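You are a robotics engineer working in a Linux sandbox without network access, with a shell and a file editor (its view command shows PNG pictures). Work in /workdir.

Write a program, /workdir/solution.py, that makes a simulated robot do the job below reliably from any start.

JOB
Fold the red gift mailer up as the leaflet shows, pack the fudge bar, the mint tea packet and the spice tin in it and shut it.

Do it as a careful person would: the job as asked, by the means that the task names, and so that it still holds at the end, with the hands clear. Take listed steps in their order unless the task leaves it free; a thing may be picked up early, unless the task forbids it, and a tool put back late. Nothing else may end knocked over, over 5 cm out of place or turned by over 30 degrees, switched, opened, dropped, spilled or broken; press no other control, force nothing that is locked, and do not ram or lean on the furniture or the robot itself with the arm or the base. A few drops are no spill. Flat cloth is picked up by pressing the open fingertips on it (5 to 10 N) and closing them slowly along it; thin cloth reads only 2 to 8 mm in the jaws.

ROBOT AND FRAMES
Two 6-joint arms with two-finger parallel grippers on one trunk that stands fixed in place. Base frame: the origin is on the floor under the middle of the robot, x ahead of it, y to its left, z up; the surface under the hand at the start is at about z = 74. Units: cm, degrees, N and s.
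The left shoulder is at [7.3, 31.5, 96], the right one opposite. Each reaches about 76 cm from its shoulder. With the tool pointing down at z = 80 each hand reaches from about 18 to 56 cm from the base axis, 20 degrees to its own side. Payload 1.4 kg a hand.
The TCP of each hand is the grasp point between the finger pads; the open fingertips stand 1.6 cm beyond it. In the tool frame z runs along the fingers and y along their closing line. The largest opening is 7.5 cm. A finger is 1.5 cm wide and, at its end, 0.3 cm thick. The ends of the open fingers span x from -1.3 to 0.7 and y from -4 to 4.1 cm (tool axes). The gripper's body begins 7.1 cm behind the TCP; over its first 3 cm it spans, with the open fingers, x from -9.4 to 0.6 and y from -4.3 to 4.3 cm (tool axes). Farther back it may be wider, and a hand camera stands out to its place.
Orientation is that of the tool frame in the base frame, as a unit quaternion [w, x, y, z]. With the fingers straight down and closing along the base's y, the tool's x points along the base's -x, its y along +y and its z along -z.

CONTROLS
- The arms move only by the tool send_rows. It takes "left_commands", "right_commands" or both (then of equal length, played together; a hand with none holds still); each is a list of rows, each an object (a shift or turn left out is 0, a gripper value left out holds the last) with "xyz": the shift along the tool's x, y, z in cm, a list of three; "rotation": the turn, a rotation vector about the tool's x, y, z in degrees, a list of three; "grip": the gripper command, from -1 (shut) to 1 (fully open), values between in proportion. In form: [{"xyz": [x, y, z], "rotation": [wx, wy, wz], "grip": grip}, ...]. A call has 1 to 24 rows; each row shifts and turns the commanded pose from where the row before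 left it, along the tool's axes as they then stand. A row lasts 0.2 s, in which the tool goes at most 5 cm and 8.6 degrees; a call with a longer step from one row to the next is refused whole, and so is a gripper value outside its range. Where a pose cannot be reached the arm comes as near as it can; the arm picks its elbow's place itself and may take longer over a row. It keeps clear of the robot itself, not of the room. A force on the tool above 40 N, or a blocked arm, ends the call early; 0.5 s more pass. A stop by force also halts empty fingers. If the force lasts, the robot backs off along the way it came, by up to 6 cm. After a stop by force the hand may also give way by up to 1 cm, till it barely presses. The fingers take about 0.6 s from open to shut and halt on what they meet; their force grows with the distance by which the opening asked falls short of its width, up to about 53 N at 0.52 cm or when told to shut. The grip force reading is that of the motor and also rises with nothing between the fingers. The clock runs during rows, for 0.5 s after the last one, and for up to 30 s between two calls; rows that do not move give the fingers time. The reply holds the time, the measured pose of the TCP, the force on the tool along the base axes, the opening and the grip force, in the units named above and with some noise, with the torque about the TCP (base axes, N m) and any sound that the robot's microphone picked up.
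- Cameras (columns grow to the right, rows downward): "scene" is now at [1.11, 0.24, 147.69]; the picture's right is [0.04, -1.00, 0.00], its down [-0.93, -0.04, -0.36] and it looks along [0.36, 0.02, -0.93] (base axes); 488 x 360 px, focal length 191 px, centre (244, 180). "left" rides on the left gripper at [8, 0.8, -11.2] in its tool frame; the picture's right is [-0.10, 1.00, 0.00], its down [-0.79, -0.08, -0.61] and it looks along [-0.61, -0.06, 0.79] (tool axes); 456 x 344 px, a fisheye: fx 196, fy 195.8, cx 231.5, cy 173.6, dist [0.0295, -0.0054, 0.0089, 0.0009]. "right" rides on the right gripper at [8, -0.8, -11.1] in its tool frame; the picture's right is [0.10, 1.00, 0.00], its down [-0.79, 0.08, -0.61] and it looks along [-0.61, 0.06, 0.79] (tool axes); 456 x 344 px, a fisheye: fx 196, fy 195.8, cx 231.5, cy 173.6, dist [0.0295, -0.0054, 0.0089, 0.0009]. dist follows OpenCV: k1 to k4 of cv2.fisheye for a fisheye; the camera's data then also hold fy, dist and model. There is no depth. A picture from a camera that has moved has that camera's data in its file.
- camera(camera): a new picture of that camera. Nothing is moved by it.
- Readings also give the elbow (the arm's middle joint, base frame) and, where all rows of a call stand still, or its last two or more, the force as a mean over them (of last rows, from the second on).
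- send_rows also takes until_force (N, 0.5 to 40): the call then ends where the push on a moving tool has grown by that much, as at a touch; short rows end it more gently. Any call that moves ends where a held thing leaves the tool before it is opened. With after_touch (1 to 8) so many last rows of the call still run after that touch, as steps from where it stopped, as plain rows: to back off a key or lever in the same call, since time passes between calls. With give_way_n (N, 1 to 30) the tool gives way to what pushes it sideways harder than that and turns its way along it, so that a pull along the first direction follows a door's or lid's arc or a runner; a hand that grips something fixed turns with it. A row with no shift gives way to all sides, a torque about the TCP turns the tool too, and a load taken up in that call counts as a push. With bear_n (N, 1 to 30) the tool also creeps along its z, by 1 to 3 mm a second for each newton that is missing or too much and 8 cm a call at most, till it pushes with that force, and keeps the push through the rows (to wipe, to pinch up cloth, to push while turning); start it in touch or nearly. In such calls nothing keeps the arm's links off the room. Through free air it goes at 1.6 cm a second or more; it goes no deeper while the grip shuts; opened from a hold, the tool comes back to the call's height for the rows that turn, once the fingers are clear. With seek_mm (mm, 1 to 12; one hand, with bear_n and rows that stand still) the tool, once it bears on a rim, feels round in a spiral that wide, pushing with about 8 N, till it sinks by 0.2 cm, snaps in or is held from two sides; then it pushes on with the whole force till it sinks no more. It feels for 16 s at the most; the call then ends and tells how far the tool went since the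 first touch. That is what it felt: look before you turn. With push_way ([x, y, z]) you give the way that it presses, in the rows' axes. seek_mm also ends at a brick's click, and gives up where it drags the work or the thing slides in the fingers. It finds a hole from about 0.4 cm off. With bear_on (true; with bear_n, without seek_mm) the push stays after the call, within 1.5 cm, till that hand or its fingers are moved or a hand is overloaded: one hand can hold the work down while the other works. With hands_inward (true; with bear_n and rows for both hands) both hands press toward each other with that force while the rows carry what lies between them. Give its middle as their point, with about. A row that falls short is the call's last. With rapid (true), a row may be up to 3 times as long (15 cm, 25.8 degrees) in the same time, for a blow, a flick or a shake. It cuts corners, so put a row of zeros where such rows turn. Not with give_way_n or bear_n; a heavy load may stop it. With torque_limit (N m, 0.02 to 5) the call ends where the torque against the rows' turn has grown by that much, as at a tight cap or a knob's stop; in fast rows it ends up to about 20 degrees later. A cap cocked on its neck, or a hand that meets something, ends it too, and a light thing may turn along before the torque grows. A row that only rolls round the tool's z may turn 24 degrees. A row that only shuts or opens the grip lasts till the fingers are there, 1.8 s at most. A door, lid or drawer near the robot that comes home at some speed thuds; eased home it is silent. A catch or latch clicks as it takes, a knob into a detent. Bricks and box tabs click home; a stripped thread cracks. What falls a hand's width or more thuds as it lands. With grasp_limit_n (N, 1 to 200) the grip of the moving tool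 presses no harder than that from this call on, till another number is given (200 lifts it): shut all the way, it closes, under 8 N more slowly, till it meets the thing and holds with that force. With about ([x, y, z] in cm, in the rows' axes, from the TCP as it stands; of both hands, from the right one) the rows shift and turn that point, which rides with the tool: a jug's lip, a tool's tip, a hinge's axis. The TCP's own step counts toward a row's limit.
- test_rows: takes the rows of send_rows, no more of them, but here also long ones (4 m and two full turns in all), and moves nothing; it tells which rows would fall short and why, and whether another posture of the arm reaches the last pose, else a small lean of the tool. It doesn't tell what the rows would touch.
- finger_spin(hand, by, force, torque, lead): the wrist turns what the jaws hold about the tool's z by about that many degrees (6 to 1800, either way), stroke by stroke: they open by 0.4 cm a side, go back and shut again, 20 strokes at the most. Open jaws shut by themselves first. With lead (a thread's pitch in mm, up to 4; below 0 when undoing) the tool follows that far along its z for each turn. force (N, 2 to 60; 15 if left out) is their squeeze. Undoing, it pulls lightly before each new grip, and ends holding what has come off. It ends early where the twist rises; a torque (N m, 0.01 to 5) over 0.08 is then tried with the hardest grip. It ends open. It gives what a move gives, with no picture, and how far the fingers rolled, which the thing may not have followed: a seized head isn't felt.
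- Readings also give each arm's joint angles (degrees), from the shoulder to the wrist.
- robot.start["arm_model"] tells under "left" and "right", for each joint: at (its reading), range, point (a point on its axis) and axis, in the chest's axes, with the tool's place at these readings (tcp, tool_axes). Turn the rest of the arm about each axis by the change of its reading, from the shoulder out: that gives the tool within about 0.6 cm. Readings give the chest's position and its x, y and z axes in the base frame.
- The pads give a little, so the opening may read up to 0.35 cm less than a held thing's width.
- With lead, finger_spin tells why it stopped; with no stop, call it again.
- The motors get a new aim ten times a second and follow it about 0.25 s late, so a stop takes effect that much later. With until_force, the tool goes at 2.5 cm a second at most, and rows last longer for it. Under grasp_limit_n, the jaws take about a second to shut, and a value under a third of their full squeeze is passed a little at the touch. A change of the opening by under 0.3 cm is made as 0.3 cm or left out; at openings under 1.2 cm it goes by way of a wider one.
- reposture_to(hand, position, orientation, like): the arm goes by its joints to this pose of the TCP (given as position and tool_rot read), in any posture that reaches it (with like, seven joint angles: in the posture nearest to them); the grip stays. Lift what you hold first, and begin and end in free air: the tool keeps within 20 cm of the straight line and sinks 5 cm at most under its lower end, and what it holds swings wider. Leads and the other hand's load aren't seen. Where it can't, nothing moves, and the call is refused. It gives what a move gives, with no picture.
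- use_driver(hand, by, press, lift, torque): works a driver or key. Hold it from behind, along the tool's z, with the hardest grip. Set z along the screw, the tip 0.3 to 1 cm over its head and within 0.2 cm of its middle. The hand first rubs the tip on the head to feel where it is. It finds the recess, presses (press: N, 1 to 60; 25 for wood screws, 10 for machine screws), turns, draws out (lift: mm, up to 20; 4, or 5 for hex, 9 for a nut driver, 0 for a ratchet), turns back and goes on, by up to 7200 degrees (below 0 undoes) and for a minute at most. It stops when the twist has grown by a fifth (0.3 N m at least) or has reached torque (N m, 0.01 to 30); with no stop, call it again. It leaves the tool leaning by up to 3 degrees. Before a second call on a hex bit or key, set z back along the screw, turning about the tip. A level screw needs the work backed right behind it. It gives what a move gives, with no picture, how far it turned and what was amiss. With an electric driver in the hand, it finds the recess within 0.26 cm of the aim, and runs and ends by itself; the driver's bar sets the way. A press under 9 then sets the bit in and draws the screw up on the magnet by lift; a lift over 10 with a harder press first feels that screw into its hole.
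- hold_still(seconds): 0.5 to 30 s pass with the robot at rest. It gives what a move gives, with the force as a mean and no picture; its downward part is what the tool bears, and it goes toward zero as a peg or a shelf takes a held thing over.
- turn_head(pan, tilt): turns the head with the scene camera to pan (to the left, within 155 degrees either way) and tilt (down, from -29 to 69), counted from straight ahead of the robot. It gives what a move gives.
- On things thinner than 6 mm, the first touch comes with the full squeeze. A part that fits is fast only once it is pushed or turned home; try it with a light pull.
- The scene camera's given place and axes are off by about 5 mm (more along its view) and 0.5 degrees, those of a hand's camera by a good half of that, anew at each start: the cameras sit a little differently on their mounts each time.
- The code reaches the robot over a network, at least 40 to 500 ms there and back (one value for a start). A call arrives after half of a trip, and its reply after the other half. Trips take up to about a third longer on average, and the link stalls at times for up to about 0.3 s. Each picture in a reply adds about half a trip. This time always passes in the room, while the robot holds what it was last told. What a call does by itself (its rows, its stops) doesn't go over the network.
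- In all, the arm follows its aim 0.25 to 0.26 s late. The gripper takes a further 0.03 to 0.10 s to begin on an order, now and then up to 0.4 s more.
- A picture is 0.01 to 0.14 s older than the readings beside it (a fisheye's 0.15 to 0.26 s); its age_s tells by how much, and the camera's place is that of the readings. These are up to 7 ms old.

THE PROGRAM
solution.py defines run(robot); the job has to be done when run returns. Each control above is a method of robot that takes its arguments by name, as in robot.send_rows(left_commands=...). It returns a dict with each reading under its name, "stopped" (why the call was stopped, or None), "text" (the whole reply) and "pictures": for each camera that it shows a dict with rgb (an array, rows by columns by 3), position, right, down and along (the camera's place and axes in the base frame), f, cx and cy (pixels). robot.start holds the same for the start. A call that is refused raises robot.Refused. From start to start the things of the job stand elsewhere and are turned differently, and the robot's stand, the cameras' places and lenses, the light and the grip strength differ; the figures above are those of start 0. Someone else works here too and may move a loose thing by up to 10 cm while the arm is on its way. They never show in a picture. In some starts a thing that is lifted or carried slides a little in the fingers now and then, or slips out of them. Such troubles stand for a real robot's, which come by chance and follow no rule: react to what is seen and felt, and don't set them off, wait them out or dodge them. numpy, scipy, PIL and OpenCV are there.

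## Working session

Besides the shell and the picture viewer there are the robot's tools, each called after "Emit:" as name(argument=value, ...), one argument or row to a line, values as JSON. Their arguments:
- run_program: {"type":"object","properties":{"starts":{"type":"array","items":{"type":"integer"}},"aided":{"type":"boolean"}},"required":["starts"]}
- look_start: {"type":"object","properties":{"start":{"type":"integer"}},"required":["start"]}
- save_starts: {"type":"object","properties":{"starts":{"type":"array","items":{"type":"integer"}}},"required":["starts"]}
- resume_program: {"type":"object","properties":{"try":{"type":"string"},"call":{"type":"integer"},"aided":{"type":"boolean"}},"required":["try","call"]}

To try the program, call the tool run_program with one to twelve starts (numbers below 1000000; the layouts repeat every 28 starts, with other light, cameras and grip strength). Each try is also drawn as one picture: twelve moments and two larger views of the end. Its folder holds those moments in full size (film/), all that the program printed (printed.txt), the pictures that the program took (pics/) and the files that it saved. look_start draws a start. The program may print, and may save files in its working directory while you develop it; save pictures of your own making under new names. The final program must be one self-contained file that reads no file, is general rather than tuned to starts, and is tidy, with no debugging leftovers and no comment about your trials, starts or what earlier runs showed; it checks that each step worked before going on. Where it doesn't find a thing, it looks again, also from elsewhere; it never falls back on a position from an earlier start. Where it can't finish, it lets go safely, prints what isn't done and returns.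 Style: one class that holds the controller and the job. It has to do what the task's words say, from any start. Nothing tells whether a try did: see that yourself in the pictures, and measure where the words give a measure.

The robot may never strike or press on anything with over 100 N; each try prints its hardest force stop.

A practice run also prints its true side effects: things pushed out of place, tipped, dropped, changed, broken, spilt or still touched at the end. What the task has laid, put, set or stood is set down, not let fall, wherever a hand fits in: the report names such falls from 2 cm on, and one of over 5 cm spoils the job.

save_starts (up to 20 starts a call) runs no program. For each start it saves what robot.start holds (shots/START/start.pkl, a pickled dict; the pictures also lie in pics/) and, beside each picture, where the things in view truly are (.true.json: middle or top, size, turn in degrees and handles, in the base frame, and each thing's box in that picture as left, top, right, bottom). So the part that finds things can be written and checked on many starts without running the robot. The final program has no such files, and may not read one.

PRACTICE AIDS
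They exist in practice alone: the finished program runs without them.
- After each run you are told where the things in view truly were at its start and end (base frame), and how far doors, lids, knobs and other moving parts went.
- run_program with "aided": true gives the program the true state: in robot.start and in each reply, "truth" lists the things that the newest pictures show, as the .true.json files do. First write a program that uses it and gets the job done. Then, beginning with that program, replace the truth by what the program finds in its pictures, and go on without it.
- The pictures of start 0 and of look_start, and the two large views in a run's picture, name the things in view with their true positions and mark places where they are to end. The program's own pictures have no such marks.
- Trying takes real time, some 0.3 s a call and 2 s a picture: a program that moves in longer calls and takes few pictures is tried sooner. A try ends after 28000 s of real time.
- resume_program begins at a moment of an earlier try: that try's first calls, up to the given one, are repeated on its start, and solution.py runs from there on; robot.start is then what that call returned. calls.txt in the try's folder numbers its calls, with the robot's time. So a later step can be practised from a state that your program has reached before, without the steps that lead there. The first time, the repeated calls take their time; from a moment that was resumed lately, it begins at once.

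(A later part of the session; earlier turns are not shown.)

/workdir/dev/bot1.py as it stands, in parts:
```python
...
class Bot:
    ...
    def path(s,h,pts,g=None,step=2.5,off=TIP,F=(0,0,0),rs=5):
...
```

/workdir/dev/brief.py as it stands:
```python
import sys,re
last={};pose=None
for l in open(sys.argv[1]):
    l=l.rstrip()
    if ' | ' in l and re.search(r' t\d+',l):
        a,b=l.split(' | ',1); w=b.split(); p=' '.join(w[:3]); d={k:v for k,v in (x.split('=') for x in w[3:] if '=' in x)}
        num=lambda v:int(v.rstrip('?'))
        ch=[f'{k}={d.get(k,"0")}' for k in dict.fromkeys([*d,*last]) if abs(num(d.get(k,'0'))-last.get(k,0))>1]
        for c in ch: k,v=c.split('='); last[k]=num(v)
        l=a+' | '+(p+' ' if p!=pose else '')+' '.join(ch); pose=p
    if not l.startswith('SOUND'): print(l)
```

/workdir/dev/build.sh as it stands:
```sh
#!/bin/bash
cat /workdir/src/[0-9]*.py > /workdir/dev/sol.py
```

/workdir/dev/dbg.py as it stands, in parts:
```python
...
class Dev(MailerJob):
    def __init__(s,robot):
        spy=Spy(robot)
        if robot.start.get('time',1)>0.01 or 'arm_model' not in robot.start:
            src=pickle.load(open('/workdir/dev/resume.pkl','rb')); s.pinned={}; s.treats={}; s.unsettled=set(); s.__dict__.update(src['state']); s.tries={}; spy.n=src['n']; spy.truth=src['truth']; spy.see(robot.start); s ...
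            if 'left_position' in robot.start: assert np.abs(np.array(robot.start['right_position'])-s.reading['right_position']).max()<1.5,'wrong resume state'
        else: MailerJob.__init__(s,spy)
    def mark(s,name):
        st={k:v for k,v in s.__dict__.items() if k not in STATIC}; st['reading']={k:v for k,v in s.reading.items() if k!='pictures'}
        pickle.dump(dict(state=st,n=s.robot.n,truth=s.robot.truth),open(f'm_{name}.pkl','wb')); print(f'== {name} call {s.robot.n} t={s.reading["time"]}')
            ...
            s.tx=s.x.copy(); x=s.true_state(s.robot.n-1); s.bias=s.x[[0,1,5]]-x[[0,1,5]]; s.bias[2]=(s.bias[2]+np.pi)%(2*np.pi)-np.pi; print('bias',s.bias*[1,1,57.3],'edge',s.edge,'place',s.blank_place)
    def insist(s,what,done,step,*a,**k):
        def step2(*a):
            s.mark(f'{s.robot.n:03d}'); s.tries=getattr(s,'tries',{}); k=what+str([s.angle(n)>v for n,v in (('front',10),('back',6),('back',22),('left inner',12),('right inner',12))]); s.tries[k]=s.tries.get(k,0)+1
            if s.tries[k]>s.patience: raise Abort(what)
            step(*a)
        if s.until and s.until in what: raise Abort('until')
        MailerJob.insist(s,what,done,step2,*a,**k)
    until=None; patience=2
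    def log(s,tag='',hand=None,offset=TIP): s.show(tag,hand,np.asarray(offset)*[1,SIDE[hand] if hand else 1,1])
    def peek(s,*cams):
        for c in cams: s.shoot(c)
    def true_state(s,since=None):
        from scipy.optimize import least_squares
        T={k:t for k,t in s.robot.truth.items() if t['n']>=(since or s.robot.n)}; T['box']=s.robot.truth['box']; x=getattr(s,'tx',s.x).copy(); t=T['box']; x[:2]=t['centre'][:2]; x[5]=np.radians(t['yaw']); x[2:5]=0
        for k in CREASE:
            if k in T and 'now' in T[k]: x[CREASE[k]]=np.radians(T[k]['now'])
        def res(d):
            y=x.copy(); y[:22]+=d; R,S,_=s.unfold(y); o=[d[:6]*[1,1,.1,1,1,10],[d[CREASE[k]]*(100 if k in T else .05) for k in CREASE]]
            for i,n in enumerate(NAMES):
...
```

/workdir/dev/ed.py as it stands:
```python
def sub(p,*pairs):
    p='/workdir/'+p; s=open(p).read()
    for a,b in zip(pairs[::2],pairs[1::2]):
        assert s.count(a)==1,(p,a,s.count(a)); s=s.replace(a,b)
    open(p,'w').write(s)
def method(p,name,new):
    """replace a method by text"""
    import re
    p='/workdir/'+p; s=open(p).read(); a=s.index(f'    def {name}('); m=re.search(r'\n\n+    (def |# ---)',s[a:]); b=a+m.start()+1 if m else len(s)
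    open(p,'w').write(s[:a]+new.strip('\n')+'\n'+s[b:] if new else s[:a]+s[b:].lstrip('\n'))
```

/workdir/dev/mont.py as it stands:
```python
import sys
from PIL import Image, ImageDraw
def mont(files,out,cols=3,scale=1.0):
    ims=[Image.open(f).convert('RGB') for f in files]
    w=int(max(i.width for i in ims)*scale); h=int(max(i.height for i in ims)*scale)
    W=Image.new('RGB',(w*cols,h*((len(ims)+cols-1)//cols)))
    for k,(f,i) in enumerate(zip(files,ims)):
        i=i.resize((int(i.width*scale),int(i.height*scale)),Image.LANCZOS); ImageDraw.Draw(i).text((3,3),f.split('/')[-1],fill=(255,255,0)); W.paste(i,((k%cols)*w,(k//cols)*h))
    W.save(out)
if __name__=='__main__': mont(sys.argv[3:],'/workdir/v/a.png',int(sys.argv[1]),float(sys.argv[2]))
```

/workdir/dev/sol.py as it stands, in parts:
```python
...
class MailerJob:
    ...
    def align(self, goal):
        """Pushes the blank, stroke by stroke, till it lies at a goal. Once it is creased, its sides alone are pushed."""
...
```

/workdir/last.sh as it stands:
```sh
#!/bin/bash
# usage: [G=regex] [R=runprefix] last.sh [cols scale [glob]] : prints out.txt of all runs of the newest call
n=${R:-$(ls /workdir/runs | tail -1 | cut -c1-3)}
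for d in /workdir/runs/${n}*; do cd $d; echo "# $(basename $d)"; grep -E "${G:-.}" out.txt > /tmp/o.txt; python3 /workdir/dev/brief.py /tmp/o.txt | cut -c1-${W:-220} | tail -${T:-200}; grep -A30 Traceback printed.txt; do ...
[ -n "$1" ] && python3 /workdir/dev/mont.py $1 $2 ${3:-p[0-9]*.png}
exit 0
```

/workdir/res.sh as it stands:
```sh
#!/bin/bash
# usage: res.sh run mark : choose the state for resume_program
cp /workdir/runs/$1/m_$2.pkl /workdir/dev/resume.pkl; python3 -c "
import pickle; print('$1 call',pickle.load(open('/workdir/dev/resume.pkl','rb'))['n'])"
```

```bash
cd /workdir && cat src/40_fold.py
```

```text
    # ---------------------------------------------------------------- holding and lifting panels

    def hold(self, hand, x, y, rot, grip=-1, force=21., above=8.):
        """Pins the mailer to the table with the fingertips, no harder than the soft arm can bear."""
        self.travel(hand, dict(at=(x, y, above), rot=rot), offset=NOSE, grip=grip)
        q = self.route(hand, [self.placed(hand, dict(at=(x, y, 0)))], NOSE)[-1][0]
        force = min(force, 11.8 / np.linalg.norm(self.compliance(hand, q, NOSE)[2]))
        self.work(hand, dict(at=(x, y, 1.2)), dict(at=(x, y, .3), pace=.5), dict(push=(0, 0, -force)), offset=NOSE)
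        self.pinned[hand] = -force * UP, NOSE
        self.expect_tip(0, 0)
        before = self.x[:2].copy()
        self.look(1.5)
        self.log(f'hold {force:.0f}', hand, NOSE)
        if np.linalg.norm(self.x[:2] - before) > 2.5:
            raise Trouble('the blank has moved')

    def unhold(self, hand, above=8.):
        self.pinned.pop(hand, None)
        x, y, _ = self.local(hand, NOSE)
        self.work(hand, dict(at=(x, y, .5)), dict(at=(x, y, above)), offset=NOSE)
        self.expect_tip(8, .85 * self.angle('back') * (self.angle('back') < 45))

    def wait(self, seconds):
        self.reading = self.robot.hold_still(seconds=seconds)

    def seat(self, hand, edge, outward, rot, offset, force):
        """Sets a fingertip on the table and presses it on a flat panel's edge, to lift that by friction."""
        start = edge + .9 * outward
        self.travel(hand, dict(at=start + [0, 0, 5], rot=rot), offset=offset, grip=1)
        self.work(hand, dict(at=start + [0, 0, .8]), dict(at=start, pace=.4), dict(push=(0, 0, -5), rows=2),
                  dict(at=edge, push=-3 * outward - 4 * UP, rows=3), dict(push=-force * outward - 6 * UP, rows=3),
                  dict(push=-force * outward, rows=2), offset=offset)
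        self.log('seated', hand, offset)

    def hook_stop(self, edge, axes, side, moment, reach, depth, tilt):
        """Where a finger goes to bear on the far edge of a panel that turns about x: on its pad, or, steeper, its tip.

        side is 1 for a panel behind its crease and -1 for one in front, reach its length and tilt the pad's lean.
        """
        along = side * axes[:, 1]
        slope = np.degrees(np.arctan2(along[2], side * along[1])) % 360
        if 85 - tilt < slope < 300:
            return dict(at=edge - depth * along, push=moment / (reach - depth) * axes[:, 2], pace=1.2)
        down, rise = np.array([0, -side * np.tan(np.radians(tilt)), -1]), np.radians(tilt + 10)
        force = moment / reach / np.sin(np.radians(slope) + rise)
        return dict(at=edge + down * np.clip(edge[2] - .1, 0, depth), pace=1,
                    push=min(force, 7) * np.array([0, -side * np.cos(rise), np.sin(rise)]))

    # ---------------------------------------------------------------- front and back walls

    def wing_stop(self, back, load=1., tip=0., moment=22.):
        """The stop that holds the back wall at an angle by the root of a wing, with the base tipped forward."""
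        edge, axes = bent('lid', (9.9, 22.85, 0), back=back, lid=self.angle('lid') + 9 * load)
        pivot, tipped = np.array([0, -5.65, 0]), about((1, 0, 0), tip)
        stop = self.hook_stop(pivot + tipped @ (edge - pivot), tipped @ axes, 1, moment * load, 17.4, 2, 5)
        return dict(stop, rot=about(UP, -np.interp(stop['at'][1], (10, 21), (0, 20))) @ aim(0, 40, 5))

    def hook_wing(self, hand):
        stop = self.wing_stop(self.angle('back'), 0)
        behind = stop['at'] + [.8, 2, 0]
        self.travel(hand, dict(at=behind + [6, -1, 3], rot=stop['rot']), offset=FAR_PAD, grip=1)
        self.work(hand, dict(at=behind, pace=1.2), stop, dict(push=(0, np.interp(self.angle('back'), (10, 40), (-3, -1)), 0), rows=2),
                  offset=FAR_PAD)

    def leave_wing(self, hand, stops):
        """Lets the lid back along some stops, and draws the hand off to the side."""
        stops = [dict(stop, push=(0, 0, 0), pace=2) for stop in stops]
        last = stops[-1]['at']
        self.work(hand, *stops, dict(at=last + [1, 1.5, 0]), dict(at=last + [9, 1.5, 3]), offset=FAR_PAD)

    def crease_back(self, hand, force=6.):
        """Lifts the lid by friction on a wing's edge, so that its creases keep a bend."""
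        self.hold(OTHER[hand], 0, -2.5, aim(0, 35))
        edge, outward = np.array([10.2, 22.66, 0]), heading(70.3)
        self.seat(hand, edge, outward, about(UP, -20) @ aim(0, 40, 5), FAR_PAD, force)
        stops = []
        for angle in (2, 5, 9, 14, 20, 26, 32, 38, 44):
            at, axes = bent('lid', edge, back=angle, lid=min(.4 * angle, 9))
            inward = min(force, 1.3 / np.tan(np.radians(max(angle - 6, 1))))
            stops.append(dict(at=at, push=1.3 * bent('back', edge, back=1.1 * angle)[1][:, 2] - inward * unit(at * [0, 1, 1] + [6, -5.65, 0]),
                              pace=.7))
        self.work(hand, *stops, offset=FAR_PAD)
        self.log('lifted', hand, FAR_PAD)
        self.wait(3)
        at = self.local(hand, FAR_PAD)
        self.work(hand, dict(at=at + [0, 1, 0]), dict(at=at + [4, 2, 0]), dict(at=at + [12, 0, 2]), offset=FAR_PAD)
        self.expect(7, back=13, lid=0)
        self.look()
        self.unhold(OTHER[hand])

    def crease_front(self, hand):
        """Pins the front wall and tips the rest of the blank up, so that the front crease keeps a bend."""
        self.hold(OTHER[hand], 0, -7.8, aim(0, 25))
        back = self.angle('back')
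        self.hook_wing(hand)
        self.work(hand, self.wing_stop(back + 2), self.wing_stop(18),
                  *[self.wing_stop(28, 1, tip, 16) for tip in range(0, 46, 9)], offset=FAR_PAD)
        self.log('tipped', hand, FAR_PAD)
        self.wait(4)
        self.work(hand, self.wing_stop(20, .5, 25, 16), offset=FAR_PAD)
        self.unhold(OTHER[hand])
        self.leave_wing(hand, [self.wing_stop(13, 0, tip) for tip in (15, 7, 0)])
        self.expect(9, front=16)
        self.expect(4, back=max(back, 13))
        self.look(2)

    def front_stop(self, angle, moment=22.):
        edge, axes = bent('front', (4, -12.95, 0), front=angle)
        tilt, depth = np.interp(angle, (25, 70), (3, 12)), np.clip(edge[2] - .4, .3, 1.7)
        return dict(self.hook_stop(edge, axes, -1, moment, 7.3, depth, tilt), rot=about(UP, tilt - 12) @ aim(0, 25, -tilt))

    def fold_front(self, hand, target=136):
        """Sweeps the front wall well past upright, since it springs back."""
        self.hold(OTHER[hand], 4, 3.6, aim(0, 35, 8))
        start = self.angle('front')
        first = self.front_stop(start, 0)
        self.travel(hand, dict(first, at=first['at'] + [0, -.3, 6]), offset=NEAR_PAD, grip=1)
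        self.work(hand, dict(at=first['at'] + [0, -1.2, 2.5]), dict(at=first['at'] + [0, -1.2, 0], pace=1), dict(first, pace=.6),
                  dict(push=(0, 3, 0), rows=2),
                  *[self.front_stop(angle) for angle in np.linspace(start + 5, target, 14)], offset=NEAR_PAD)
        self.log('over', hand, NEAR_PAD)
        self.wait(8)
        self.log('held', hand, NEAR_PAD)
        stops = [self.front_stop(angle, 0) for angle in np.linspace(target, 55, 6)]
        self.work(hand, *stops, dict(at=stops[-1]['at'] + [3, -1, 7]), dict(at=(20, -10, 14)), offset=NEAR_PAD)
        self.expect(15, front=78)
        self.look()
        self.unhold(OTHER[hand], 10)

    def sweep_wing(self, hand, target):
        start = self.angle('back')
        self.hook_wing(hand)
        self.work(hand, self.wing_stop(start + 3), *[self.wing_stop(angle) for angle in np.linspace(start + 14, target, 10)],
                  offset=FAR_PAD)
        self.log('swept', hand, FAR_PAD)

    def raise_back(self, hand, target=72):
        """Sweeps the back wall up by a wing, as far as the lid keeps clear of a hand on the base."""
        self.hold(OTHER[hand], 4, -1.5, aim(0, 35), above=10)
        self.sweep_wing(hand, target)
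        self.wait(3)
        self.leave_wing(hand, [self.wing_stop(angle, 0) for angle in np.linspace(target, .5 * target, 6)])
        self.expect(9, back=32)
        self.expect(4, lid=self.angle('lid'))
        self.look()
        self.unhold(OTHER[hand], 10)

    def back_stop(self, angle, moment=24.):
        at, axes = bent('back', (7, 11.7, -.3), back=angle)
        return dict(at=at, push=moment / 6 * axes[:, 2], pace=1)

    def fold_back(self, hand, target=158):
        """Sweeps the back wall over by a wing, then slides down onto the wall itself and presses it nearly flat."""
        self.hold(OTHER[hand], 20.6, 0, aim(-90), grip=.2, force=26)
        self.sweep_wing(hand, 130)
        at, axes = bent('lid', (7, 19, -.3), back=132, lid=self.angle('lid') + 9)
        self.work(hand, dict(self.wing_stop(130), pad=NOSE), dict(at=at, push=1.8 * axes[:, 2], pace=1), self.back_stop(134),
                  offset=FAR_PAD)
        self.log('slid', hand, NOSE)
        self.work(hand, *[self.back_stop(angle) for angle in np.linspace(140, target, 4)], offset=NOSE)
        self.log('over', hand, NOSE)
        self.wait(8)
        stops = [dict(self.back_stop(angle, 0), rot=aim(0, 45, lean)) for angle, lean in ((145, 5), (130, 8), (115, 15))]
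        self.work(hand, *stops, dict(self.back_stop(115), at=stops[-1]['at'] + [4, 0, 0], push=(0, 0, 0)), offset=NOSE)
        self.log('back', hand, NOSE)
        self.work(hand, dict(at=(17, 5, 7)), dict(at=(22, 3, 10), rot=aim(0, 40)), offset=NOSE)
        self.expect(10, back=90, lid=0)
        self.expect(6, front=self.angle('front') + 5)
        for side in HANDS:
            self.expect(15, side, back_ear=-22)
        self.look(1)
        self.unhold(OTHER[hand], 10)

    # ---------------------------------------------------------------- ears and sides

    def take_front(self, hand, force=14.):
        """Holds the mailer by its front wall, upright and pressed on the table, and draws it to the best place."""
        if self.front_holder == hand:
            return
        self.free_hands()
        rot = aim(0, 38, self.angle('front') - 87 if self.done else -3)
        self.travel(hand, dict(at=(18, -6, 14), rot=rot), grip=.2)
        self.look(1)
        y = bent('front', (0, -11.5, 0), front=self.angle('front'))[0][1]
        upright = y if self.done else -5.9
        self.work(hand, dict(at=(4, y, 9.5)), dict(at=(3.2, y, 4.2), pace=1.2), dict(at=(3.2, upright, 4.2), pace=.5))
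        self.set_grip(hand, -1, grasp_limit_n=200)
        self.front_holder = hand
        if np.abs(self.x[:2] - BOX_PLACE).max() > 1 or abs(np.cos(self.x[5])) > .04:
            self.x[[0, 1, 5]] = *BOX_PLACE, -np.pi / 2
            self.work(hand, dict(at=(3.2, upright, 4.2), rot=rot, pace=.7))
        self.work(hand, dict(push=(0, 0, -force)))
        self.pinned[hand] = -force * UP, TIP
        self.expect(3, front=self.angle('front') if self.done else 87)
        self.look(1)
        self.log(f"front held {self.reading[hand + '_gripper_width']}", hand)

    def leave_front(self):
        hand, self.front_holder = self.front_holder, None
        self.pinned.pop(hand, None)
        x, y, z = self.local(hand)
        self.work(hand, dict(at=(x, y, z)))
        self.set_grip(hand, .2)
        self.work(hand, dict(at=(x + 1, y - .5, 9.5)), dict(at=(18, y, 14)))

    def free_hands(self):
        if self.front_holder:
            self.leave_front()
        self.park(*HANDS)

    def ear_stop(self, wall, angle, force=1.8):
        """The finger bears low on the ear, where it hardly bends the wall back."""
        side, height = -1 if wall == 'front' else 1, np.interp(angle, (60, 130), (2.5, 1.1))
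        at, axes = bent(wall + '_ear', (12.9, side * (5.65 + height), -.6), **{wall: self.angle(wall), wall + '_ear': angle})
        yaw = np.interp(angle, (60, 150), (0, -24) if wall == 'back' else (0, -6))
        return dict(at=at, rot=about(UP, yaw) @ aim(-90, 60), push=force * (axes[:, 2] - .3 * UP), pace=1)

    def fold_ear(self, hand, wall):
        """Pokes an ear round, well into the box, since it springs back."""
        self.take_front(OTHER[hand])
        start, target = self.angle(f'{hand} {wall} ear'), 162 if wall == 'back' else 156
        first = self.ear_stop(wall, start - 8, 0)
        first['at'] += [0, (-1 if wall == 'front' else 1) * (1.5 - 1.5 * np.sin(np.radians(min(start, 0)))), 0]
        self.travel(hand, dict(first, at=first['at'] + [7, 0, 3]), grip=-1)
        self.work(hand, dict(first, pace=1.5), *[self.ear_stop(wall, angle) for angle in np.linspace(start, target, 11)])
        self.log('over', hand)
        self.wait(6)
        self.log('held', hand)
        stops = [dict(self.ear_stop(wall, angle, 0), pace=2) for angle in np.linspace(target - 20, 75, 4)]
        self.work(hand, *stops, dict(at=stops[-1]['at'] + [9, 0, 3]))
        self.expect(15, hand, **{wall + '_ear': 93})
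        self.expect(5, back=self.angle('back') - 5 * (wall == 'back'))
        self.look()

    def crease_side(self, hand, target=57., force=7., y=-3.):
        """Lifts a side's far edge by friction, so that it stays high enough for a finger to get under."""
        def stop(angle, along, across):
            at, axes = bent('inner', (24.2, y, .1), top=.27 * angle, inner=.73 * angle)
            return dict(at=at, rot=aim(-90, 9, -angle / 4), push=across * axes[:, 2] - along * axes[:, 0], pace=.6)

        pad = np.array([.1, -3.75, 1.6])
        self.seat(hand, np.array([24.2, y, 0]), np.array([1, 0, 0]), aim(-90, 9), pad, force)
        self.work(hand, *[stop(angle, np.interp(angle, (20, 55), (force, 3)), 1.9) for angle in np.linspace(4, target, 9)], offset=pad)
        self.log('lifted', hand, pad)
        self.wait(3)
        self.work(hand, *[dict(stop(angle, 0, 0), pace=1.5) for angle in (.7 * target, .4 * target)], offset=pad)
        self.work(hand, dict(at=self.local(hand, pad) + [8, 0, 1]), dict(at=(33, y, 8)), offset=pad)
        self.expect(10, hand, inner=20)
        self.expect(2, hand, top=0, outer=0)
        self.look()

    def straighten_back(self, hand):
        """Pushes the back wall upright again, where its crease's friction keeps it."""
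        self.take_front(OTHER[hand])
        rot, behind = about(UP, 8) @ aim(-90, 60), bent('back', (0, 11, -3), back=self.angle('back'))[0][1]
        self.travel(hand, dict(at=(17, behind, 6), rot=rot), grip=-1)
        self.work(hand, dict(at=(7.3, behind, 4.5), pace=2), dict(at=(7.3, 6.4, 4.5), pace=.7))
        self.log('straight', hand)
        self.work(hand, dict(at=(7.3, 8.3, 4.5)), dict(at=(17, 8.3, 6)))
        self.expect(5, back=88)
        self.look()

    def roll_side(self, hand, y=-2.3):
        """Raises an outer wall, then rolls its inner wall over between the fingers and squeezes it home."""
        def under(outer, radius):
            at, axes = bent('outer', (9.33 + radius, y, -.2), outer=outer)
            return dict(at=at, push=14 / radius * axes[:, 2], pace=.9)

        def over(roll, top, radius, lean, width=0.):
            way, face = heading(90 + roll)[[0, 2, 1]], heading(roll)[[0, 2, 1]]
            at = np.array([9.33, y, 7.45]) + .68 * heading(90 + top)[[0, 2, 1]] + radius * way + CARD / 2 * face
            width = max(width, (9.55 - at[0]) / np.cos(np.radians(lean)))
            return dict(at=at, rot=aim(-90, lean, -21), pad=np.array([0, width / 2, 1.6]), pace=.7,
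                        push=-face * np.interp(roll, (10, 35), (2, 15 / (radius + .6))) * [roll < 90, 0, 1])

        self.travel(hand, dict(at=(29, y, 3), rot=aim(-90, 55, -20)), grip=-1)
        self.work(hand, dict(at=(25, y, .9)), dict(at=(19, y, 1.1), pace=1.5))
        self.log('under', hand)
        self.work(hand, *[under(*stage) for stage in ((25, 8), (38, 6.5), (50, 6), (62, 6), (75, 6), (87, 6.5))])
        self.log('up', hand)
        last = TIP
        for stage in ((8, 0, 1.5, 55, 3), (35, 20, 1.6, 50, 3.5), (55, 38, 1.6, 42, 3.5), (75, 55, 1.6, 32, 3.5),
                      (100, 75, 1.7, 20), (120, 85, 2.2, 12), (135, 88, 3.5, 8), (150, 88, 4.5, 3, 3.3)):
            stop = over(*stage)
            self.work(hand, stop, offset=last)
            last = stop['pad']
            self.log(f"{stage[0]} {self.reading[hand + '_gripper_width']}", hand, last)
        self.work(hand, dict(at=(8.2, -1.3, 1.1), rot=aim(-90, 0, -21), pace=.6))
        self.set_grip(hand, -1, grasp_limit_n=30)
        self.work(hand, dict(at=(8.6, -1.3, 1.1), rows=6))
        self.log(f"squeezed {self.reading[hand + '_gripper_width']}", hand)

    def latch_side(self, hand, pinch=7., force=22.):
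        """A gentle pinch brings the tabs over their slots, and a press on the ridge clicks them home."""
        self.set_grip(hand, -.3)
        self.work(hand, dict(at=(8.7, -1.3, 2.2), rot=aim(-90, 0, -21)))
        self.set_grip(hand, -1, grasp_limit_n=pinch)
        self.wait(1.5)
        self.log(f"pinched {self.reading[hand + '_gripper_width']}", hand)
        x = self.local(hand)[0] + .1
        self.set_grip(hand, -.3, grasp_limit_n=200)
        self.log('open', hand)
        self.work(hand, dict(at=(x, -1.3, 9.5)), dict(at=(x, -.5, 9.5), grip=-1, rows=4), dict(at=(x, -.5, 7.8), pace=.6),
                  dict(push=(0, 0, -force), rows=6))
        self.log(f"pressed {self.reading.get('heard')}", hand)
        self.work(hand, dict(at=(x, -.5, 8)), dict(at=(x + 1, -1.5, 11)), dict(at=(22, -4, 13)))
        self.expect(2, hand, outer=90, front_ear=90, back_ear=90)
        self.expect(5, hand, top=85, inner=95)
        self.expect(2, front=89, back=89)
        self.look()
```

```bash
cd /workdir && cat src/50_pack.py src/60_shut.py
```

```text
    # ---------------------------------------------------------------- handling the treats

    def locate(self, name):
        """Looks for a treat on the table from the head, then from each hand."""
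        for pan in (0, 35, -35):
            self.reading = self.robot.turn_head(pan=pan, tilt=60)
            place = self.find_treat(self.shoot('scene'), name)
            if place is not None:
                break
        if pan:
            self.reading = self.robot.turn_head(pan=0, tilt=60)
        for hand, x, y in [(hand, x, y) for hand in HANDS for x, y in ((46, 48), (44, 32), (28, 36))]:
            if place is None:
                self.travel(hand, dict(at=(x, y, 18), rot=aim(-70, 5, -15)), frame=self.square())
                place = self.find_treat(self.steady_shot(hand), name, self.point(hand), 12)
                self.park(hand)
        if place is None:
            raise Trouble(f'the {name} is nowhere to be seen')
        self.treats[name] = place

    def steady_shot(self, hand):
        self.set_grip(hand, None)
        return self.shoot(hand)

    def homeward(self, hand, place):
        """Distance and azimuth from a place to an arm's base."""
        way = complex(*(self.arms[hand]['points'][0, :2] - place[:2]))
        return abs(way), np.degrees(np.angle(way))

    def grip_stop(self, place, grasp, height=0.):
        """The stop of the fingertips for a treat at (x, y, yaw)."""
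        _, flip, skew, lean = grasp
        return dict(at=np.array([*place[:2], TABLE + height]), rot=leaning(place[2] + flip + skew, lean))

    def can_grasp(self, place, grasp):
        return all(self.can_reach(grasp[0], **self.grip_stop(place, grasp, height)) for height in (0, 9))

    def choose_grasp(self, name, square):
        """The best grasp (hand, flip, skew, lean) of a treat; square ones alone will do for packing it."""
        place, options = self.treats[name], []
        round_one = name == 'spice tin'
        for hand in HANDS:
            distance, home = self.homeward(hand, place)
            for flip in np.arange(0, 360, 15 if round_one else 180):
                for skew in (0,) if round_one else (0, -8, 8) if square else (0, -8, 8, -16, 16):
                    aside = abs((place[2] + flip + skew - home + 180) % 360 - 180)
                    for lean in (28, 24, 32) if square else (28, 36, 15, 5, -8, -20):
                        cost = .15 * abs(skew) + .05 * abs(lean - 28) + .02 * aside + .1 * distance
                        options += [(cost, (hand, flip, skew, lean))] * bool(aside < 115 and distance < 66)
        return next((grasp for _, grasp in sorted(options) if self.can_grasp(place, grasp)), None)

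    def pick(self, name, grasp):
        """Takes a treat gently, after a close look at it. Tells whether the hand has it."""
        hand = grasp[0]
        self.reach(hand, self.grip_stop(self.treats[name], grasp, 9), offset=NOSE, grip=1)
        for height in (6, 3):
            self.move(hand, self.grip_stop(self.treats[name], grasp, height), offset=NOSE)
            before, place = self.treats[name], self.find_treat(self.steady_shot(hand), name, self.treats[name])
            self.log(f'{name} {np.round(before, 1)} seen {place if place is None else np.round(place, 1)} {self.score:.2f} {grasp[2:]}')
            if place is None or np.linalg.norm(place[:2] - before[:2]) > 3:
                return self.retreat(hand)
            self.treats[name] = np.r_[place[:2], before[2] + (place[2] - before[2] + 90) % 180 - 90]
        place = self.treats[name]
        self.move(hand, self.grip_stop(place, grasp, 2.6), dict(self.grip_stop(place, grasp), pace=.6), dict(push=-2.5 * UP, rows=2),
                  offset=NOSE)
        touch = self.point(hand, NOSE)[2] - TABLE
        if touch < 1.2:
            self.move(hand, dict(self.grip_stop(place, grasp, touch + .35), rows=2), offset=NOSE)
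            self.set_grip(hand, -1, grasp_limit_n=4)
            self.wait(1)
            self.log(f"gripped {self.reading[hand + '_gripper_width']} {self.reading[hand + '_finger_force']} {touch:.1f}", hand, NOSE)
            if self.holds(hand, name):
                return True
        return self.retreat(hand)

    def holds(self, hand, name):
        return -.7 < self.reading[hand + '_gripper_width'] - 2 * TREATS[name][1] < 1.2

    def retreat(self, hand, height=10.):
        """Opens a hand, lifts it straight up and parks it."""
        self.set_grip(hand, 1, grasp_limit_n=200)
        self.move(hand, dict(at=[*self.point(hand, NOSE)[:2], TABLE + height]), offset=NOSE)
        self.park(hand)

    def carry(self, hand, name, *stops):
        """Moves a treat, and tells whether the hand still has it."""
        try:
            self.move(hand, *stops, offset=NOSE, pace=2, carrying=True)
        except Trouble as trouble:
            self.log(str(trouble))
            return False
        return self.holds(hand, name)

    def shift_treat(self, name, grasp, room):
        """Sets a treat down where there is room, lengthwise toward the shoulder."""
        hand, flip, skew, _ = grasp
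        others = [place[:2] for other, place in self.treats.items() if other != name]
        spots = [np.array([x, -SIDE[hand] * y]) for x in np.arange(max(self.edge[0] + 8, 36), 55) for y in range(30, 49)]
        spots.sort(key=lambda spot: .05 * np.linalg.norm(spot - self.treats[name][:2]) + max(8 - room(spot), 0)
                   + sum(2 * max(12 - np.linalg.norm(spot - other), 0) for other in others))
        places = [np.r_[spot, self.homeward(hand, spot)[1] - flip - skew] for spot in spots]
        place = next(place for place in places if self.can_grasp(place, grasp))
        if self.pick(name, grasp):
            if self.carry(hand, name, self.grip_stop(self.treats[name], grasp, 3.5), self.grip_stop(place, grasp, 3.5)):
                self.carry(hand, name, dict(self.grip_stop(place, grasp, .4), pace=.6), dict(push=-1.5 * UP, rows=2))
            self.log('set', hand, NOSE)
            self.retreat(hand, 7)

    def rake(self, name):
        """Draws a far treat toward a shoulder, with the shut fingers over its far edge."""
        place = self.treats[name]
        hand = min(HANDS, key=lambda hand: self.homeward(hand, place))
        distance, home = self.homeward(hand, place)
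        depth = min(TREATS[name] / (np.abs(heading(home - place[2])[:2]) + 1e-6))

        def stop(beyond, height):
            return dict(at=np.array([*place[:2], TABLE + height]) - (depth + beyond) * heading(home), rot=rot)

        for beyond, lean, side in [(beyond, lean, side) for beyond in (3, 2, 1, 0) for lean in (40, 50, 60) for side in (1, -1)]:
            rot = about(heading(home + 90), lean) @ aim(home + 90 * side * SIDE[hand])
            body = stop(beyond, 0)['at'] + np.vstack(self.hand_hulls(0)) @ rot.T
            if self.from_leaflet(body).min() > 1 and all(self.can_reach(hand, **stop(beyond, height)) for height in (1, 5)):
                self.reach(hand, stop(beyond - 6, 10), offset=NOSE, grip=-1)
                self.move(hand, stop(beyond, 4), dict(stop(beyond, .7), pace=.6), dict(stop(51 - distance, .7), pace=1), offset=NOSE)
                self.log(f'raked {beyond} {lean}', hand, NOSE)
                self.move(hand, stop(53 - distance, 3), stop(53 - distance, 11), offset=NOSE)
                return self.park(hand)
        raise Trouble(f'the {name} is out of reach')

    def clear_table(self, goal):
        """Moves the treats that would be in the way to the table's sides."""
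        poses = [(complex(*self.x[:2]), self.x[5])] + [push[5:] for push in self.plan_pushes(goal)]
        taken = np.concatenate([place + np.exp(1j * yaw) * self.outline() for place, yaw in poses]
                               + [goal[0] - 1j * np.array([35 - 16j, 35 + 2j, 22 + 24j, -22 + 24j, -35 + 2j, -35 - 16j])])
        taken = cv2.convexHull(np.column_stack([taken.real, taken.imag]).astype(np.float32))
        for name in TREATS:
            self.locate(name)
        for name in sorted(TREATS, key=lambda name: self.treats[name][0]):
            self.stage(name, lambda at: -cv2.pointPolygonTest(taken, (float(at[0]), float(at[1])), True))

    def stage(self, name, room):
        """Makes sure that a treat lies where there is room and where a square grasp gets it. Gives that grasp."""
        for _ in range(6):
            self.locate(name)
            grasp = self.choose_grasp(name, True)
            if grasp and room(self.treats[name]) > 5:
                return grasp
            grasp = grasp or self.choose_grasp(name, False)
            if grasp:
                self.shift_treat(name, grasp, room)
            else:
                self.rake(name)
        raise Trouble(f'the {name} cannot be moved aside')

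    def pack(self, name):
        """Lays a treat in the box."""
        def stop(x, y, z):
            origin, axes = self.ground()
            return dict(at=origin + axes @ [x, y, z], rot=leaning(np.degrees(self.x[5]) - 90, grasp[3]))

        grasp = self.stage(name, lambda at: np.abs(at[1] - self.x[1]) - 17)
        if not self.pick(name, grasp):
            return
        hand, (x, level) = grasp[0], PACKED_AT[name]
        beside = 22 * np.sign(self.x[1] - self.treats[name][1])
        if not self.carry(hand, name, self.grip_stop(self.treats[name], grasp, 3.5), stop(beside, -1, 3.5)):
            return self.retreat(hand)
        self.look()
        laid = self.carry(hand, name, stop(beside, -1, 9.8), stop(x, -1, 9.8), stop(x, -.5, 8.6), dict(stop(x, .5, level + 2.8), pace=1))
        if laid:
            self.carry(hand, name, dict(stop(x, .5, level + .3), pace=.6), dict(push=-1.5 * UP, rows=2))
        self.log('laid', hand, NOSE)
        self.set_grip(hand, (2 * TREATS[name][1] + .9) / 3.75 - 1, grasp_limit_n=200)
        x, y, z = (self.point(hand, NOSE) - self.ground()[0]) @ self.ground()[1]
        self.move(hand, stop(x, y, max(z, level + 2.5)), stop(x, min(y, -1), 10), stop(beside, -2, 11), offset=NOSE, pace=1.5)
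        self.park(hand)
        view = self.look()
        if self.shows_packed(view, name) or laid and self.find_treat(view, name) is None:
            del self.treats[name]

    # ---------------------------------------------------------------- wings, flap and lid

    def fold_wing(self, hand, target=172):
        """Sweeps a wing round, flat on the lid, since it springs back. The lid gives way forward, then backward."""
        def stop(angle, force=1.3):
            given = max(rest, -14) + 6
            lid = np.interp(angle, (0, 25, 100, 170), (rest + 2, given, given, min(rest, -12) - 8)) if force else rest
            at, axes = bent('wing', (np.interp(angle, (100, 150), (12.3, 13)), 19, -.6), back=self.angle('back'), lid=lid, wing=angle)
            return dict(at=at, rot=about(UP, np.interp(angle, (20, 140), (-5, -44))) @ aim(-120, 68), push=force * axes[:, 2], pace=1)

        self.take_front(OTHER[hand])
        start, rest = self.angle(hand + ' wing'), self.angle('lid')
        first = stop(start - 28, 0)
        self.travel(hand, dict(first, at=first['at'] + [7, 0, 0]), grip=-1)
        self.work(hand, dict(first, pace=1.5), *[stop(angle) for angle in np.linspace(start, target, 12)])
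        self.log('over', hand)
        self.wait(5)
        stops = [dict(stop(angle), push=(0, 0, 0), pace=2) for angle in np.linspace(target - 20, 75, 4)]
        self.work(hand, *stops, dict(at=stops[-1]['at'] + [12, -2, 2]))
        self.expect(15, hand, wing=98)
        self.expect(6, lid=-16)
        self.look()

    def lid_point(self, lean, flap, reach, depth=CARD / 2):
        """A point on the flap (reach above 0) or on the lid, by its distance from their crease, and that panel's axes.

        lean is the lid's angle forward from upright.
        """
        back = self.angle('back')
        return bent('flap' if reach > 0 else 'lid', (3.5, 23.91 + reach, depth), back=back, lid=lean + 90 - back, flap=flap)

    def lid_lean(self):
        return self.angle('back') + self.angle('lid') - 90

    def bend_flap(self, hand, lean=-55., flap=125.):
        """Grips the tuck flap and turns it forward while the lid gives way backward."""
        def stop(lean, flap, reach=3., force=0.):
            normal = self.lid_point(lean, 0, -1)[1]
            return dict(at=self.lid_point(lean, flap, reach)[0], rot=aim(0, 50, -lean - flap), pace=1,
                        push=-force * (normal[:, 2] + .5 * normal[:, 1]))

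        self.take_front(OTHER[hand])
        start = self.lid_lean(), self.angle('flap')
        first = stop(*start)
        self.travel(hand, dict(first, at=first['at'] + [17, 0, 2]), grip=.3)
        self.work(hand, dict(first, at=first['at'] + [6, 0, 1.5], pace=2), first)
        self.set_grip(hand, -1, grasp_limit_n=30)
        self.log(f"flap held {self.reading[hand + '_gripper_width']}", hand)
        self.work(hand, *[stop(*angles, 3, min(i, 3)) for i, angles in enumerate(np.linspace(start, (lean, flap), 9))])
        self.log('bent', hand)
        self.wait(5)
        rest = .62 * (lean + 7), .62 * (flap - 7)
        self.work(hand, *[stop(*angles) for angles in np.linspace((lean, flap), rest, 4)[1:]])
        self.set_grip(hand, 0)
        self.work(hand, dict(at=stop(*rest, 5)['at'] + [15, 0, 0], pace=2))
        self.expect(10, lid=rest[0] + 3, flap=rest[1])
        self.look()

    def straddle(self, lean, flap, tilt, slack, reach, force=0.):
        """The front fingertip on the flap and the other finger behind the lid, with the tool tilted forward."""
        rot = aim(0, 48, -tilt)
        front = self.lid_point(lean, flap, reach, 0)[0]
        crease = self.lid_point(lean, flap, 0, 0)[0]
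        depth = max(0, (crease - front) @ heading(90 + tilt)[[2, 0, 1]])
        width = (front - crease) @ rot[:, 1] + depth * np.tan(np.radians(max(lean - tilt, 0))) + slack
        return dict(at=front, rot=rot, pad=np.array([.4, np.clip(width, .3, 7.5) / 2, 1.5]), push=-force * UP, pace=.7)

    def catch_flap(self, hand):
        """Presses the flap down on the wings, so that lid and flap make a wedge between the fingers."""
        lean, flap = self.lid_lean(), self.angle('flap')
        first = self.straddle(lean, flap - 20, 0, 3, 5.5)
        self.travel(hand, dict(first, at=first['at'] + [13, 0, 1]), offset=first['pad'], grip=first['pad'][1] / 1.875 - 1)
        self.work(hand, dict(first, pace=1.5), self.straddle(.7 * lean, flap + 2, -3, 2, 5.2, 1),
                  self.straddle(-4, 86, -5, 1.5, 4.7, 2.5), self.straddle(-3, 102, -8, .5, 4.3, 3.5), self.wedge(0), offset=first['pad'])
        self.log(f"w {self.reading[hand + '_gripper_width']}", hand, WEDGE)

    def wedge(self, lean):
        return dict(self.straddle(lean, 123, max(lean - 33, -8), 0, 3.9, 3.5), pad=WEDGE)

    def shut_lid(self, hand):
        """Leads the wedge down until the flap is behind the front wall, then presses the lid home."""
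        for lean in (10, 20, 30, 40, 48, 56, 65):
            stop = self.wedge(lean)
            self.work(hand, stop, offset=WEDGE)
            self.log(f"w {self.reading[hand + '_gripper_width']}", hand, WEDGE)
            if abs(self.local(hand, WEDGE)[2] - stop['at'][2] - .4) > 1.4:
                raise Trouble('the lid does not follow')
        wide = np.array([.4, -3.5, 1.5])
        self.work(hand, dict(rot=aim(0, 48, -3), pad=wide, push=(0, 0, -2.5), rows=8), offset=WEDGE * [1, -1, 1])
        self.work(hand, *[dict(at=self.lid_point(lean, 100, -4.2, 0)[0], push=(0, 0, -2.5), pace=.6) for lean in (72, 81, 90)],
                  dict(push=(0, 0, -8), rows=6), offset=wide)
        self.log('pressed', hand, wide)
        self.work(hand, dict(at=self.local(hand, wide) + [0, 0, .5]), dict(at=(6, 0, 13), pace=1), dict(at=(20, 0, 14)), offset=wide)
```

```bash
cd /workdir && python3 - <<'E'
import sys; sys.path.insert(0,'/workdir/dev')
from ed import *
sub('dev/dbg.py',"    until=None; patience=2\n","    until=None; patience=2\n    def align(s,goal):\n        MailerJob.align(s,goal); s.mark(f'{s.robot.n:03d}')\n")
E
bash dev/build.sh; ./res.sh 075_start0 036; nproc; free -g | head -2
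```

```text
075_start0 call 36
2
               total        used        free      shared  buff/cache   available
Mem:               3           0           3           0           0           3
```

Emit:
resume_program(
  try="075_start0",
  call=36,
  aided=true,
)

```text
start 0: the program ran to its end; ended at 337 s after 158 calls; force stops 0; side effects: none; picture: runs/078_start0/film.png
truly, at the start (base frame, cm): red gift mailer middle [32.0, 9.2, 74.1], turned -108.0 degrees; fudge bar middle [42.1, 36.6, 74.9], turned 139.0 degrees; red gift mailer inside top [32.4, 9.0, 74.3], turned -108.0 degrees; mint tea packet middle [54.6, 30.0, 74.9], turned -149.0 degrees; spice tin middle [58.2, -20.1, 74.9], turned -178.0 degrees; red gift mailer right outer wall middle [28.0, -3.2, 74.1], turned to -0.0 degrees (shut 90.0, open 0.0); red gift mailer right wall top middle [26.8, -7.0, 74.1], turned to 0.0 degrees (shut 90.0, open 0.0); red gift mailer right inner wall middle [25.6, -10.7, 74.1], turned to 0.0 degrees (shut 90.0, open 0.0); red gift mailer right front ear middle [19.7, 1.0, 74.1], turned to -0.0 degrees (shut 90.0, open 0.0); red gift mailer right back ear middle [37.2, -4.6, 74.1], turned to 0.0 degrees (shut 90.0, open 0.0); red gift mailer front wall middle [23.2, 12.0, 74.1], turned to -0.0 degrees (shut 90.0, open 0.0); red gift mailer back wall middle [40.9, 6.3, 74.1], turned to -0.0 degrees (shut 90.0, open 0.0); red gift mailer right lid wing middle [46.2, -6.9, 74.1], turned to 0.0 degrees (shut 90.0, open 0.0); red gift mailer lid middle [49.6, 3.5, 74.1], turned to -0.0 degrees (shut 90.0, open 0.0); red gift mailer left front ear middle [26.8, 22.9, 74.1], turned to -0.0 degrees (shut 90.0, open 0.0); red gift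 mailer left outer wall middle [36.0, 21.5, 74.1], turned to -0.0 degrees (shut 90.0, open 0.0)
truly, at the end (base frame, cm): red gift mailer middle [39.3, -0.1, 75.4], turned -88.0 degrees; fudge bar middle [47.3, 47.0, 74.9], turned -158.0 degrees; red gift mailer inside top [39.7, -0.1, 75.5], turned -88.0 degrees; red gift mailer front wall middle [30.3, -0.3, 77.4], turned to -0.0 degrees (shut 90.0, open 0.0); red gift mailer left lid wing middle [57.3, 11.4, 74.3], turned to 1.1 degrees (shut 90.0, open 0.0); red gift mailer right front ear middle [30.7, -11.8, 77.4], turned to 0.0 degrees (shut 90.0, open 0.0); red gift mailer left front ear middle [30.1, 11.2, 77.4], turned to 0.0 degrees (shut 90.0, open 0.0); red gift mailer left back ear middle [48.0, 11.7, 74.2], turned to -0.0 degrees (shut 90.0, open 0.0); red gift mailer right outer wall middle [39.7, -13.1, 75.4], turned to 0.0 degrees (shut 90.0, open 0.0); red gift mailer left outer wall middle [39.0, 12.9, 75.4], turned to 0.0 degrees (shut 90.0, open 0.0); red gift mailer lid middle [57.6, 0.5, 74.3], turned to -1.6 degrees (shut 90.0, open 0.0); red gift mailer back wall middle [48.5, 0.2, 74.2], turned to 13.6 degrees (shut 90.0, open 0.0); red gift mailer tuck flap middle [66.4, 0.7, 74.2], turned to 0.0 degrees (shut 90.0, open 0.0); red gift mailer left wall top middle [38.8, 16.9, 75.4], turned to 0.0 degrees (shut 90.0, open 0.0); red gift mailer left inner wall middle [38.7, 20.8, 75.4], turned to -0.0 degrees (shut 90.0, open 0.0); red gift mailer right back ear middle [48.7, -11.3, 74.2], turned to -0.1 degrees (shut 90.0, open 0.0)
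truly, parts that move: red gift mailer right outer wall turns from 90 (shut) to 0 (open) degrees: -0 at the start, -0 to -0 on the way, 0 at the end; red gift mailer right wall top turns from 90 (shut) to 0 (open) degrees: 0 at the start, 0 to 0 on the way, 0 at the end; red gift mailer right inner wall turns from 90 (shut) to 0 (open) degrees: 0 at the start, 0 to 0 on the way, -0 at the end; red gift mailer right front ear turns from 90 (shut) to 0 (open) degrees: -0 at the start, -0 to -0 on the way, 0 at the end; red gift mailer right back ear turns from 90 (shut) to 0 (open) degrees: 0 at the start, -0.1 to 0 on the way, -0.1 at the end; red gift mailer front wall turns from 90 (shut) to 0 (open) degrees: -0 at the start, -0 to -0 on the way, -0 at the end; red gift mailer back wall turns from 90 (shut) to 0 (open) degrees: -0 at the start, -0 to 42.6 on the way, 13.6 at the end; red gift mailer right lid wing turns from 90 (shut) to 0 (open) degrees: 0 at the start, 0 to 0.2 on the way, 0.2 at the end
```

```bash
cd /workdir; W=150 T=3000 ./last.sh | grep -v '^==\|seen\|gripped\| set d\| held d' | head -110
```

```text
# 078_start0
36 >> the front wall is not up | 32.0,9.2,74.1 -108 t0 
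103 L place_blank<raise_front [] | 
103 plan 4 [14.8  0. ] right 14.1+8.6j 9.0 to 34.6+15.1j -99 | 
105 pushed 94 0.59 d 6.1,11.7,-0.0 at 6.6,11.7,0.3 F 11,-4,5 | 33.9,14.6,74.2 -98 t0 
106 more d 5.6,11.9,-0.0 at 6.2,11.8,0.3 F 11,-4,6 | 34.0,14.9,74.2 -97 t0 
108 L align<align [] | 
109 plan 3 [11.2  0. ] left -24.2-2.7j 13.0 to 35.1+2.7j -86 | 
112 pushed -0 -0.09 d -11.9,-4.8,-0.0 at -12.6,-4.6,0.3 F -5,-3,5 | 35.7,3.4,74.2 -86 t0 
113 more d -11.1,-4.9,0.0 at -11.9,-4.7,0.3 F -6,-3,6 | 35.8,2.8,74.2 -85 t0 
115 L align<align [] | 
115 plan 2 [6.7 0. ] left -24.2-2.7j 3.5 to 36.3-0.6j -83 | 
117 pushed -30 -0.04 d -21.3,-3.5,-0.0 at -22.7,-3.7,0.3 F -7,-2,7 | 36.4,0.9,74.2 -83 t0 
118 more d -20.0,-3.9,-0.0 at -21.0,-3.9,0.3 F -6,-2,8 | 36.9,-0.6,74.2 -81 t0 
120 L align<align [] | 37.0,-0.8,74.2 -81 t0 
120 plan 2 [6.4 0. ] left -17.0-5.2j 3.5 to 37.9-0.0j -89 | 
122 pushed 94 -0.03 d -18.4,-2.5,-0.0 at -18.4,-2.3,0.2 F -0,-6,6 | 38.9,-0.2,74.2 -88 t0 
124 L align<align [] | 
130 L hold<crease_back [] | 39.0,-0.2,74.1 -88 t0 
130 hold 21 d 0.0,-2.5,0.3 at 0.2,-3.7,0.0 F -1,-1,25 | 
132 seated d -10.2,22.7,-0.0 at -9.5,22.1,-0.1 F -1,8,-1 | 
134 lifted d -10.2,16.9,12.9 at -9.8,14.6,11.8 F 2,10,1 | back=2
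140 L crease_back<raise_front [] | 
141 >> the front wall is not up | 39.0,-0.2,74.3 -88 t2 
147 L hold<crease_back [] | 39.0,-0.1,74.1 -88 t0 
147 hold 21 d 0.1,-2.5,0.3 at 0.5,-3.5,0.1 F -0,1,23 | 
149 seated d -10.2,22.7,-0.0 at -9.9,21.9,-0.1 F -4,1,-2 | 
151 lifted d -10.2,16.9,12.9 at -10.1,16.4,12.3 F -0,12,-1 | back=42 lid=12 lw=7
157 L crease_back<raise_front [] | back=13 lid=0 lw=0
158 >> the front wall is not up | 39.2,-0.1,75.4 -88 t12 lid=-2
164 L hold<crease_front [] | 39.0,-0.2,74.2 -88 t0 lid=0
164 hold 21 d -0.1,-7.8,0.3 at 0.6,-9.0,0.3 F 2,-2,27 | 
168 tipped d -9.9,5.8,22.8 at -9.6,5.3,22.9 F 1,9,3 | 
176 L crease_front<raise_front [] | 39.2,-0.2,75.4 -88 t13 lid=-2
176 >> the front wall is not up | 
182 L hold<crease_front [] | 39.1,-0.1,74.2 -88 t0 lid=0
182 hold 21 d 0.1,-7.8,0.3 at 0.7,-8.8,0.3 F -0,-1,25 | 
186 tipped d -9.9,5.8,22.8 at -9.7,4.9,22.9 F 2,7,2 | 39.2,-0.1,74.2 -88 t0 lid=-2
194 L crease_front<raise_front [] | 39.3,-0.1,75.4 -88 t13 
194 >> the front wall is not up | 
ABORT the front wall is not up
```

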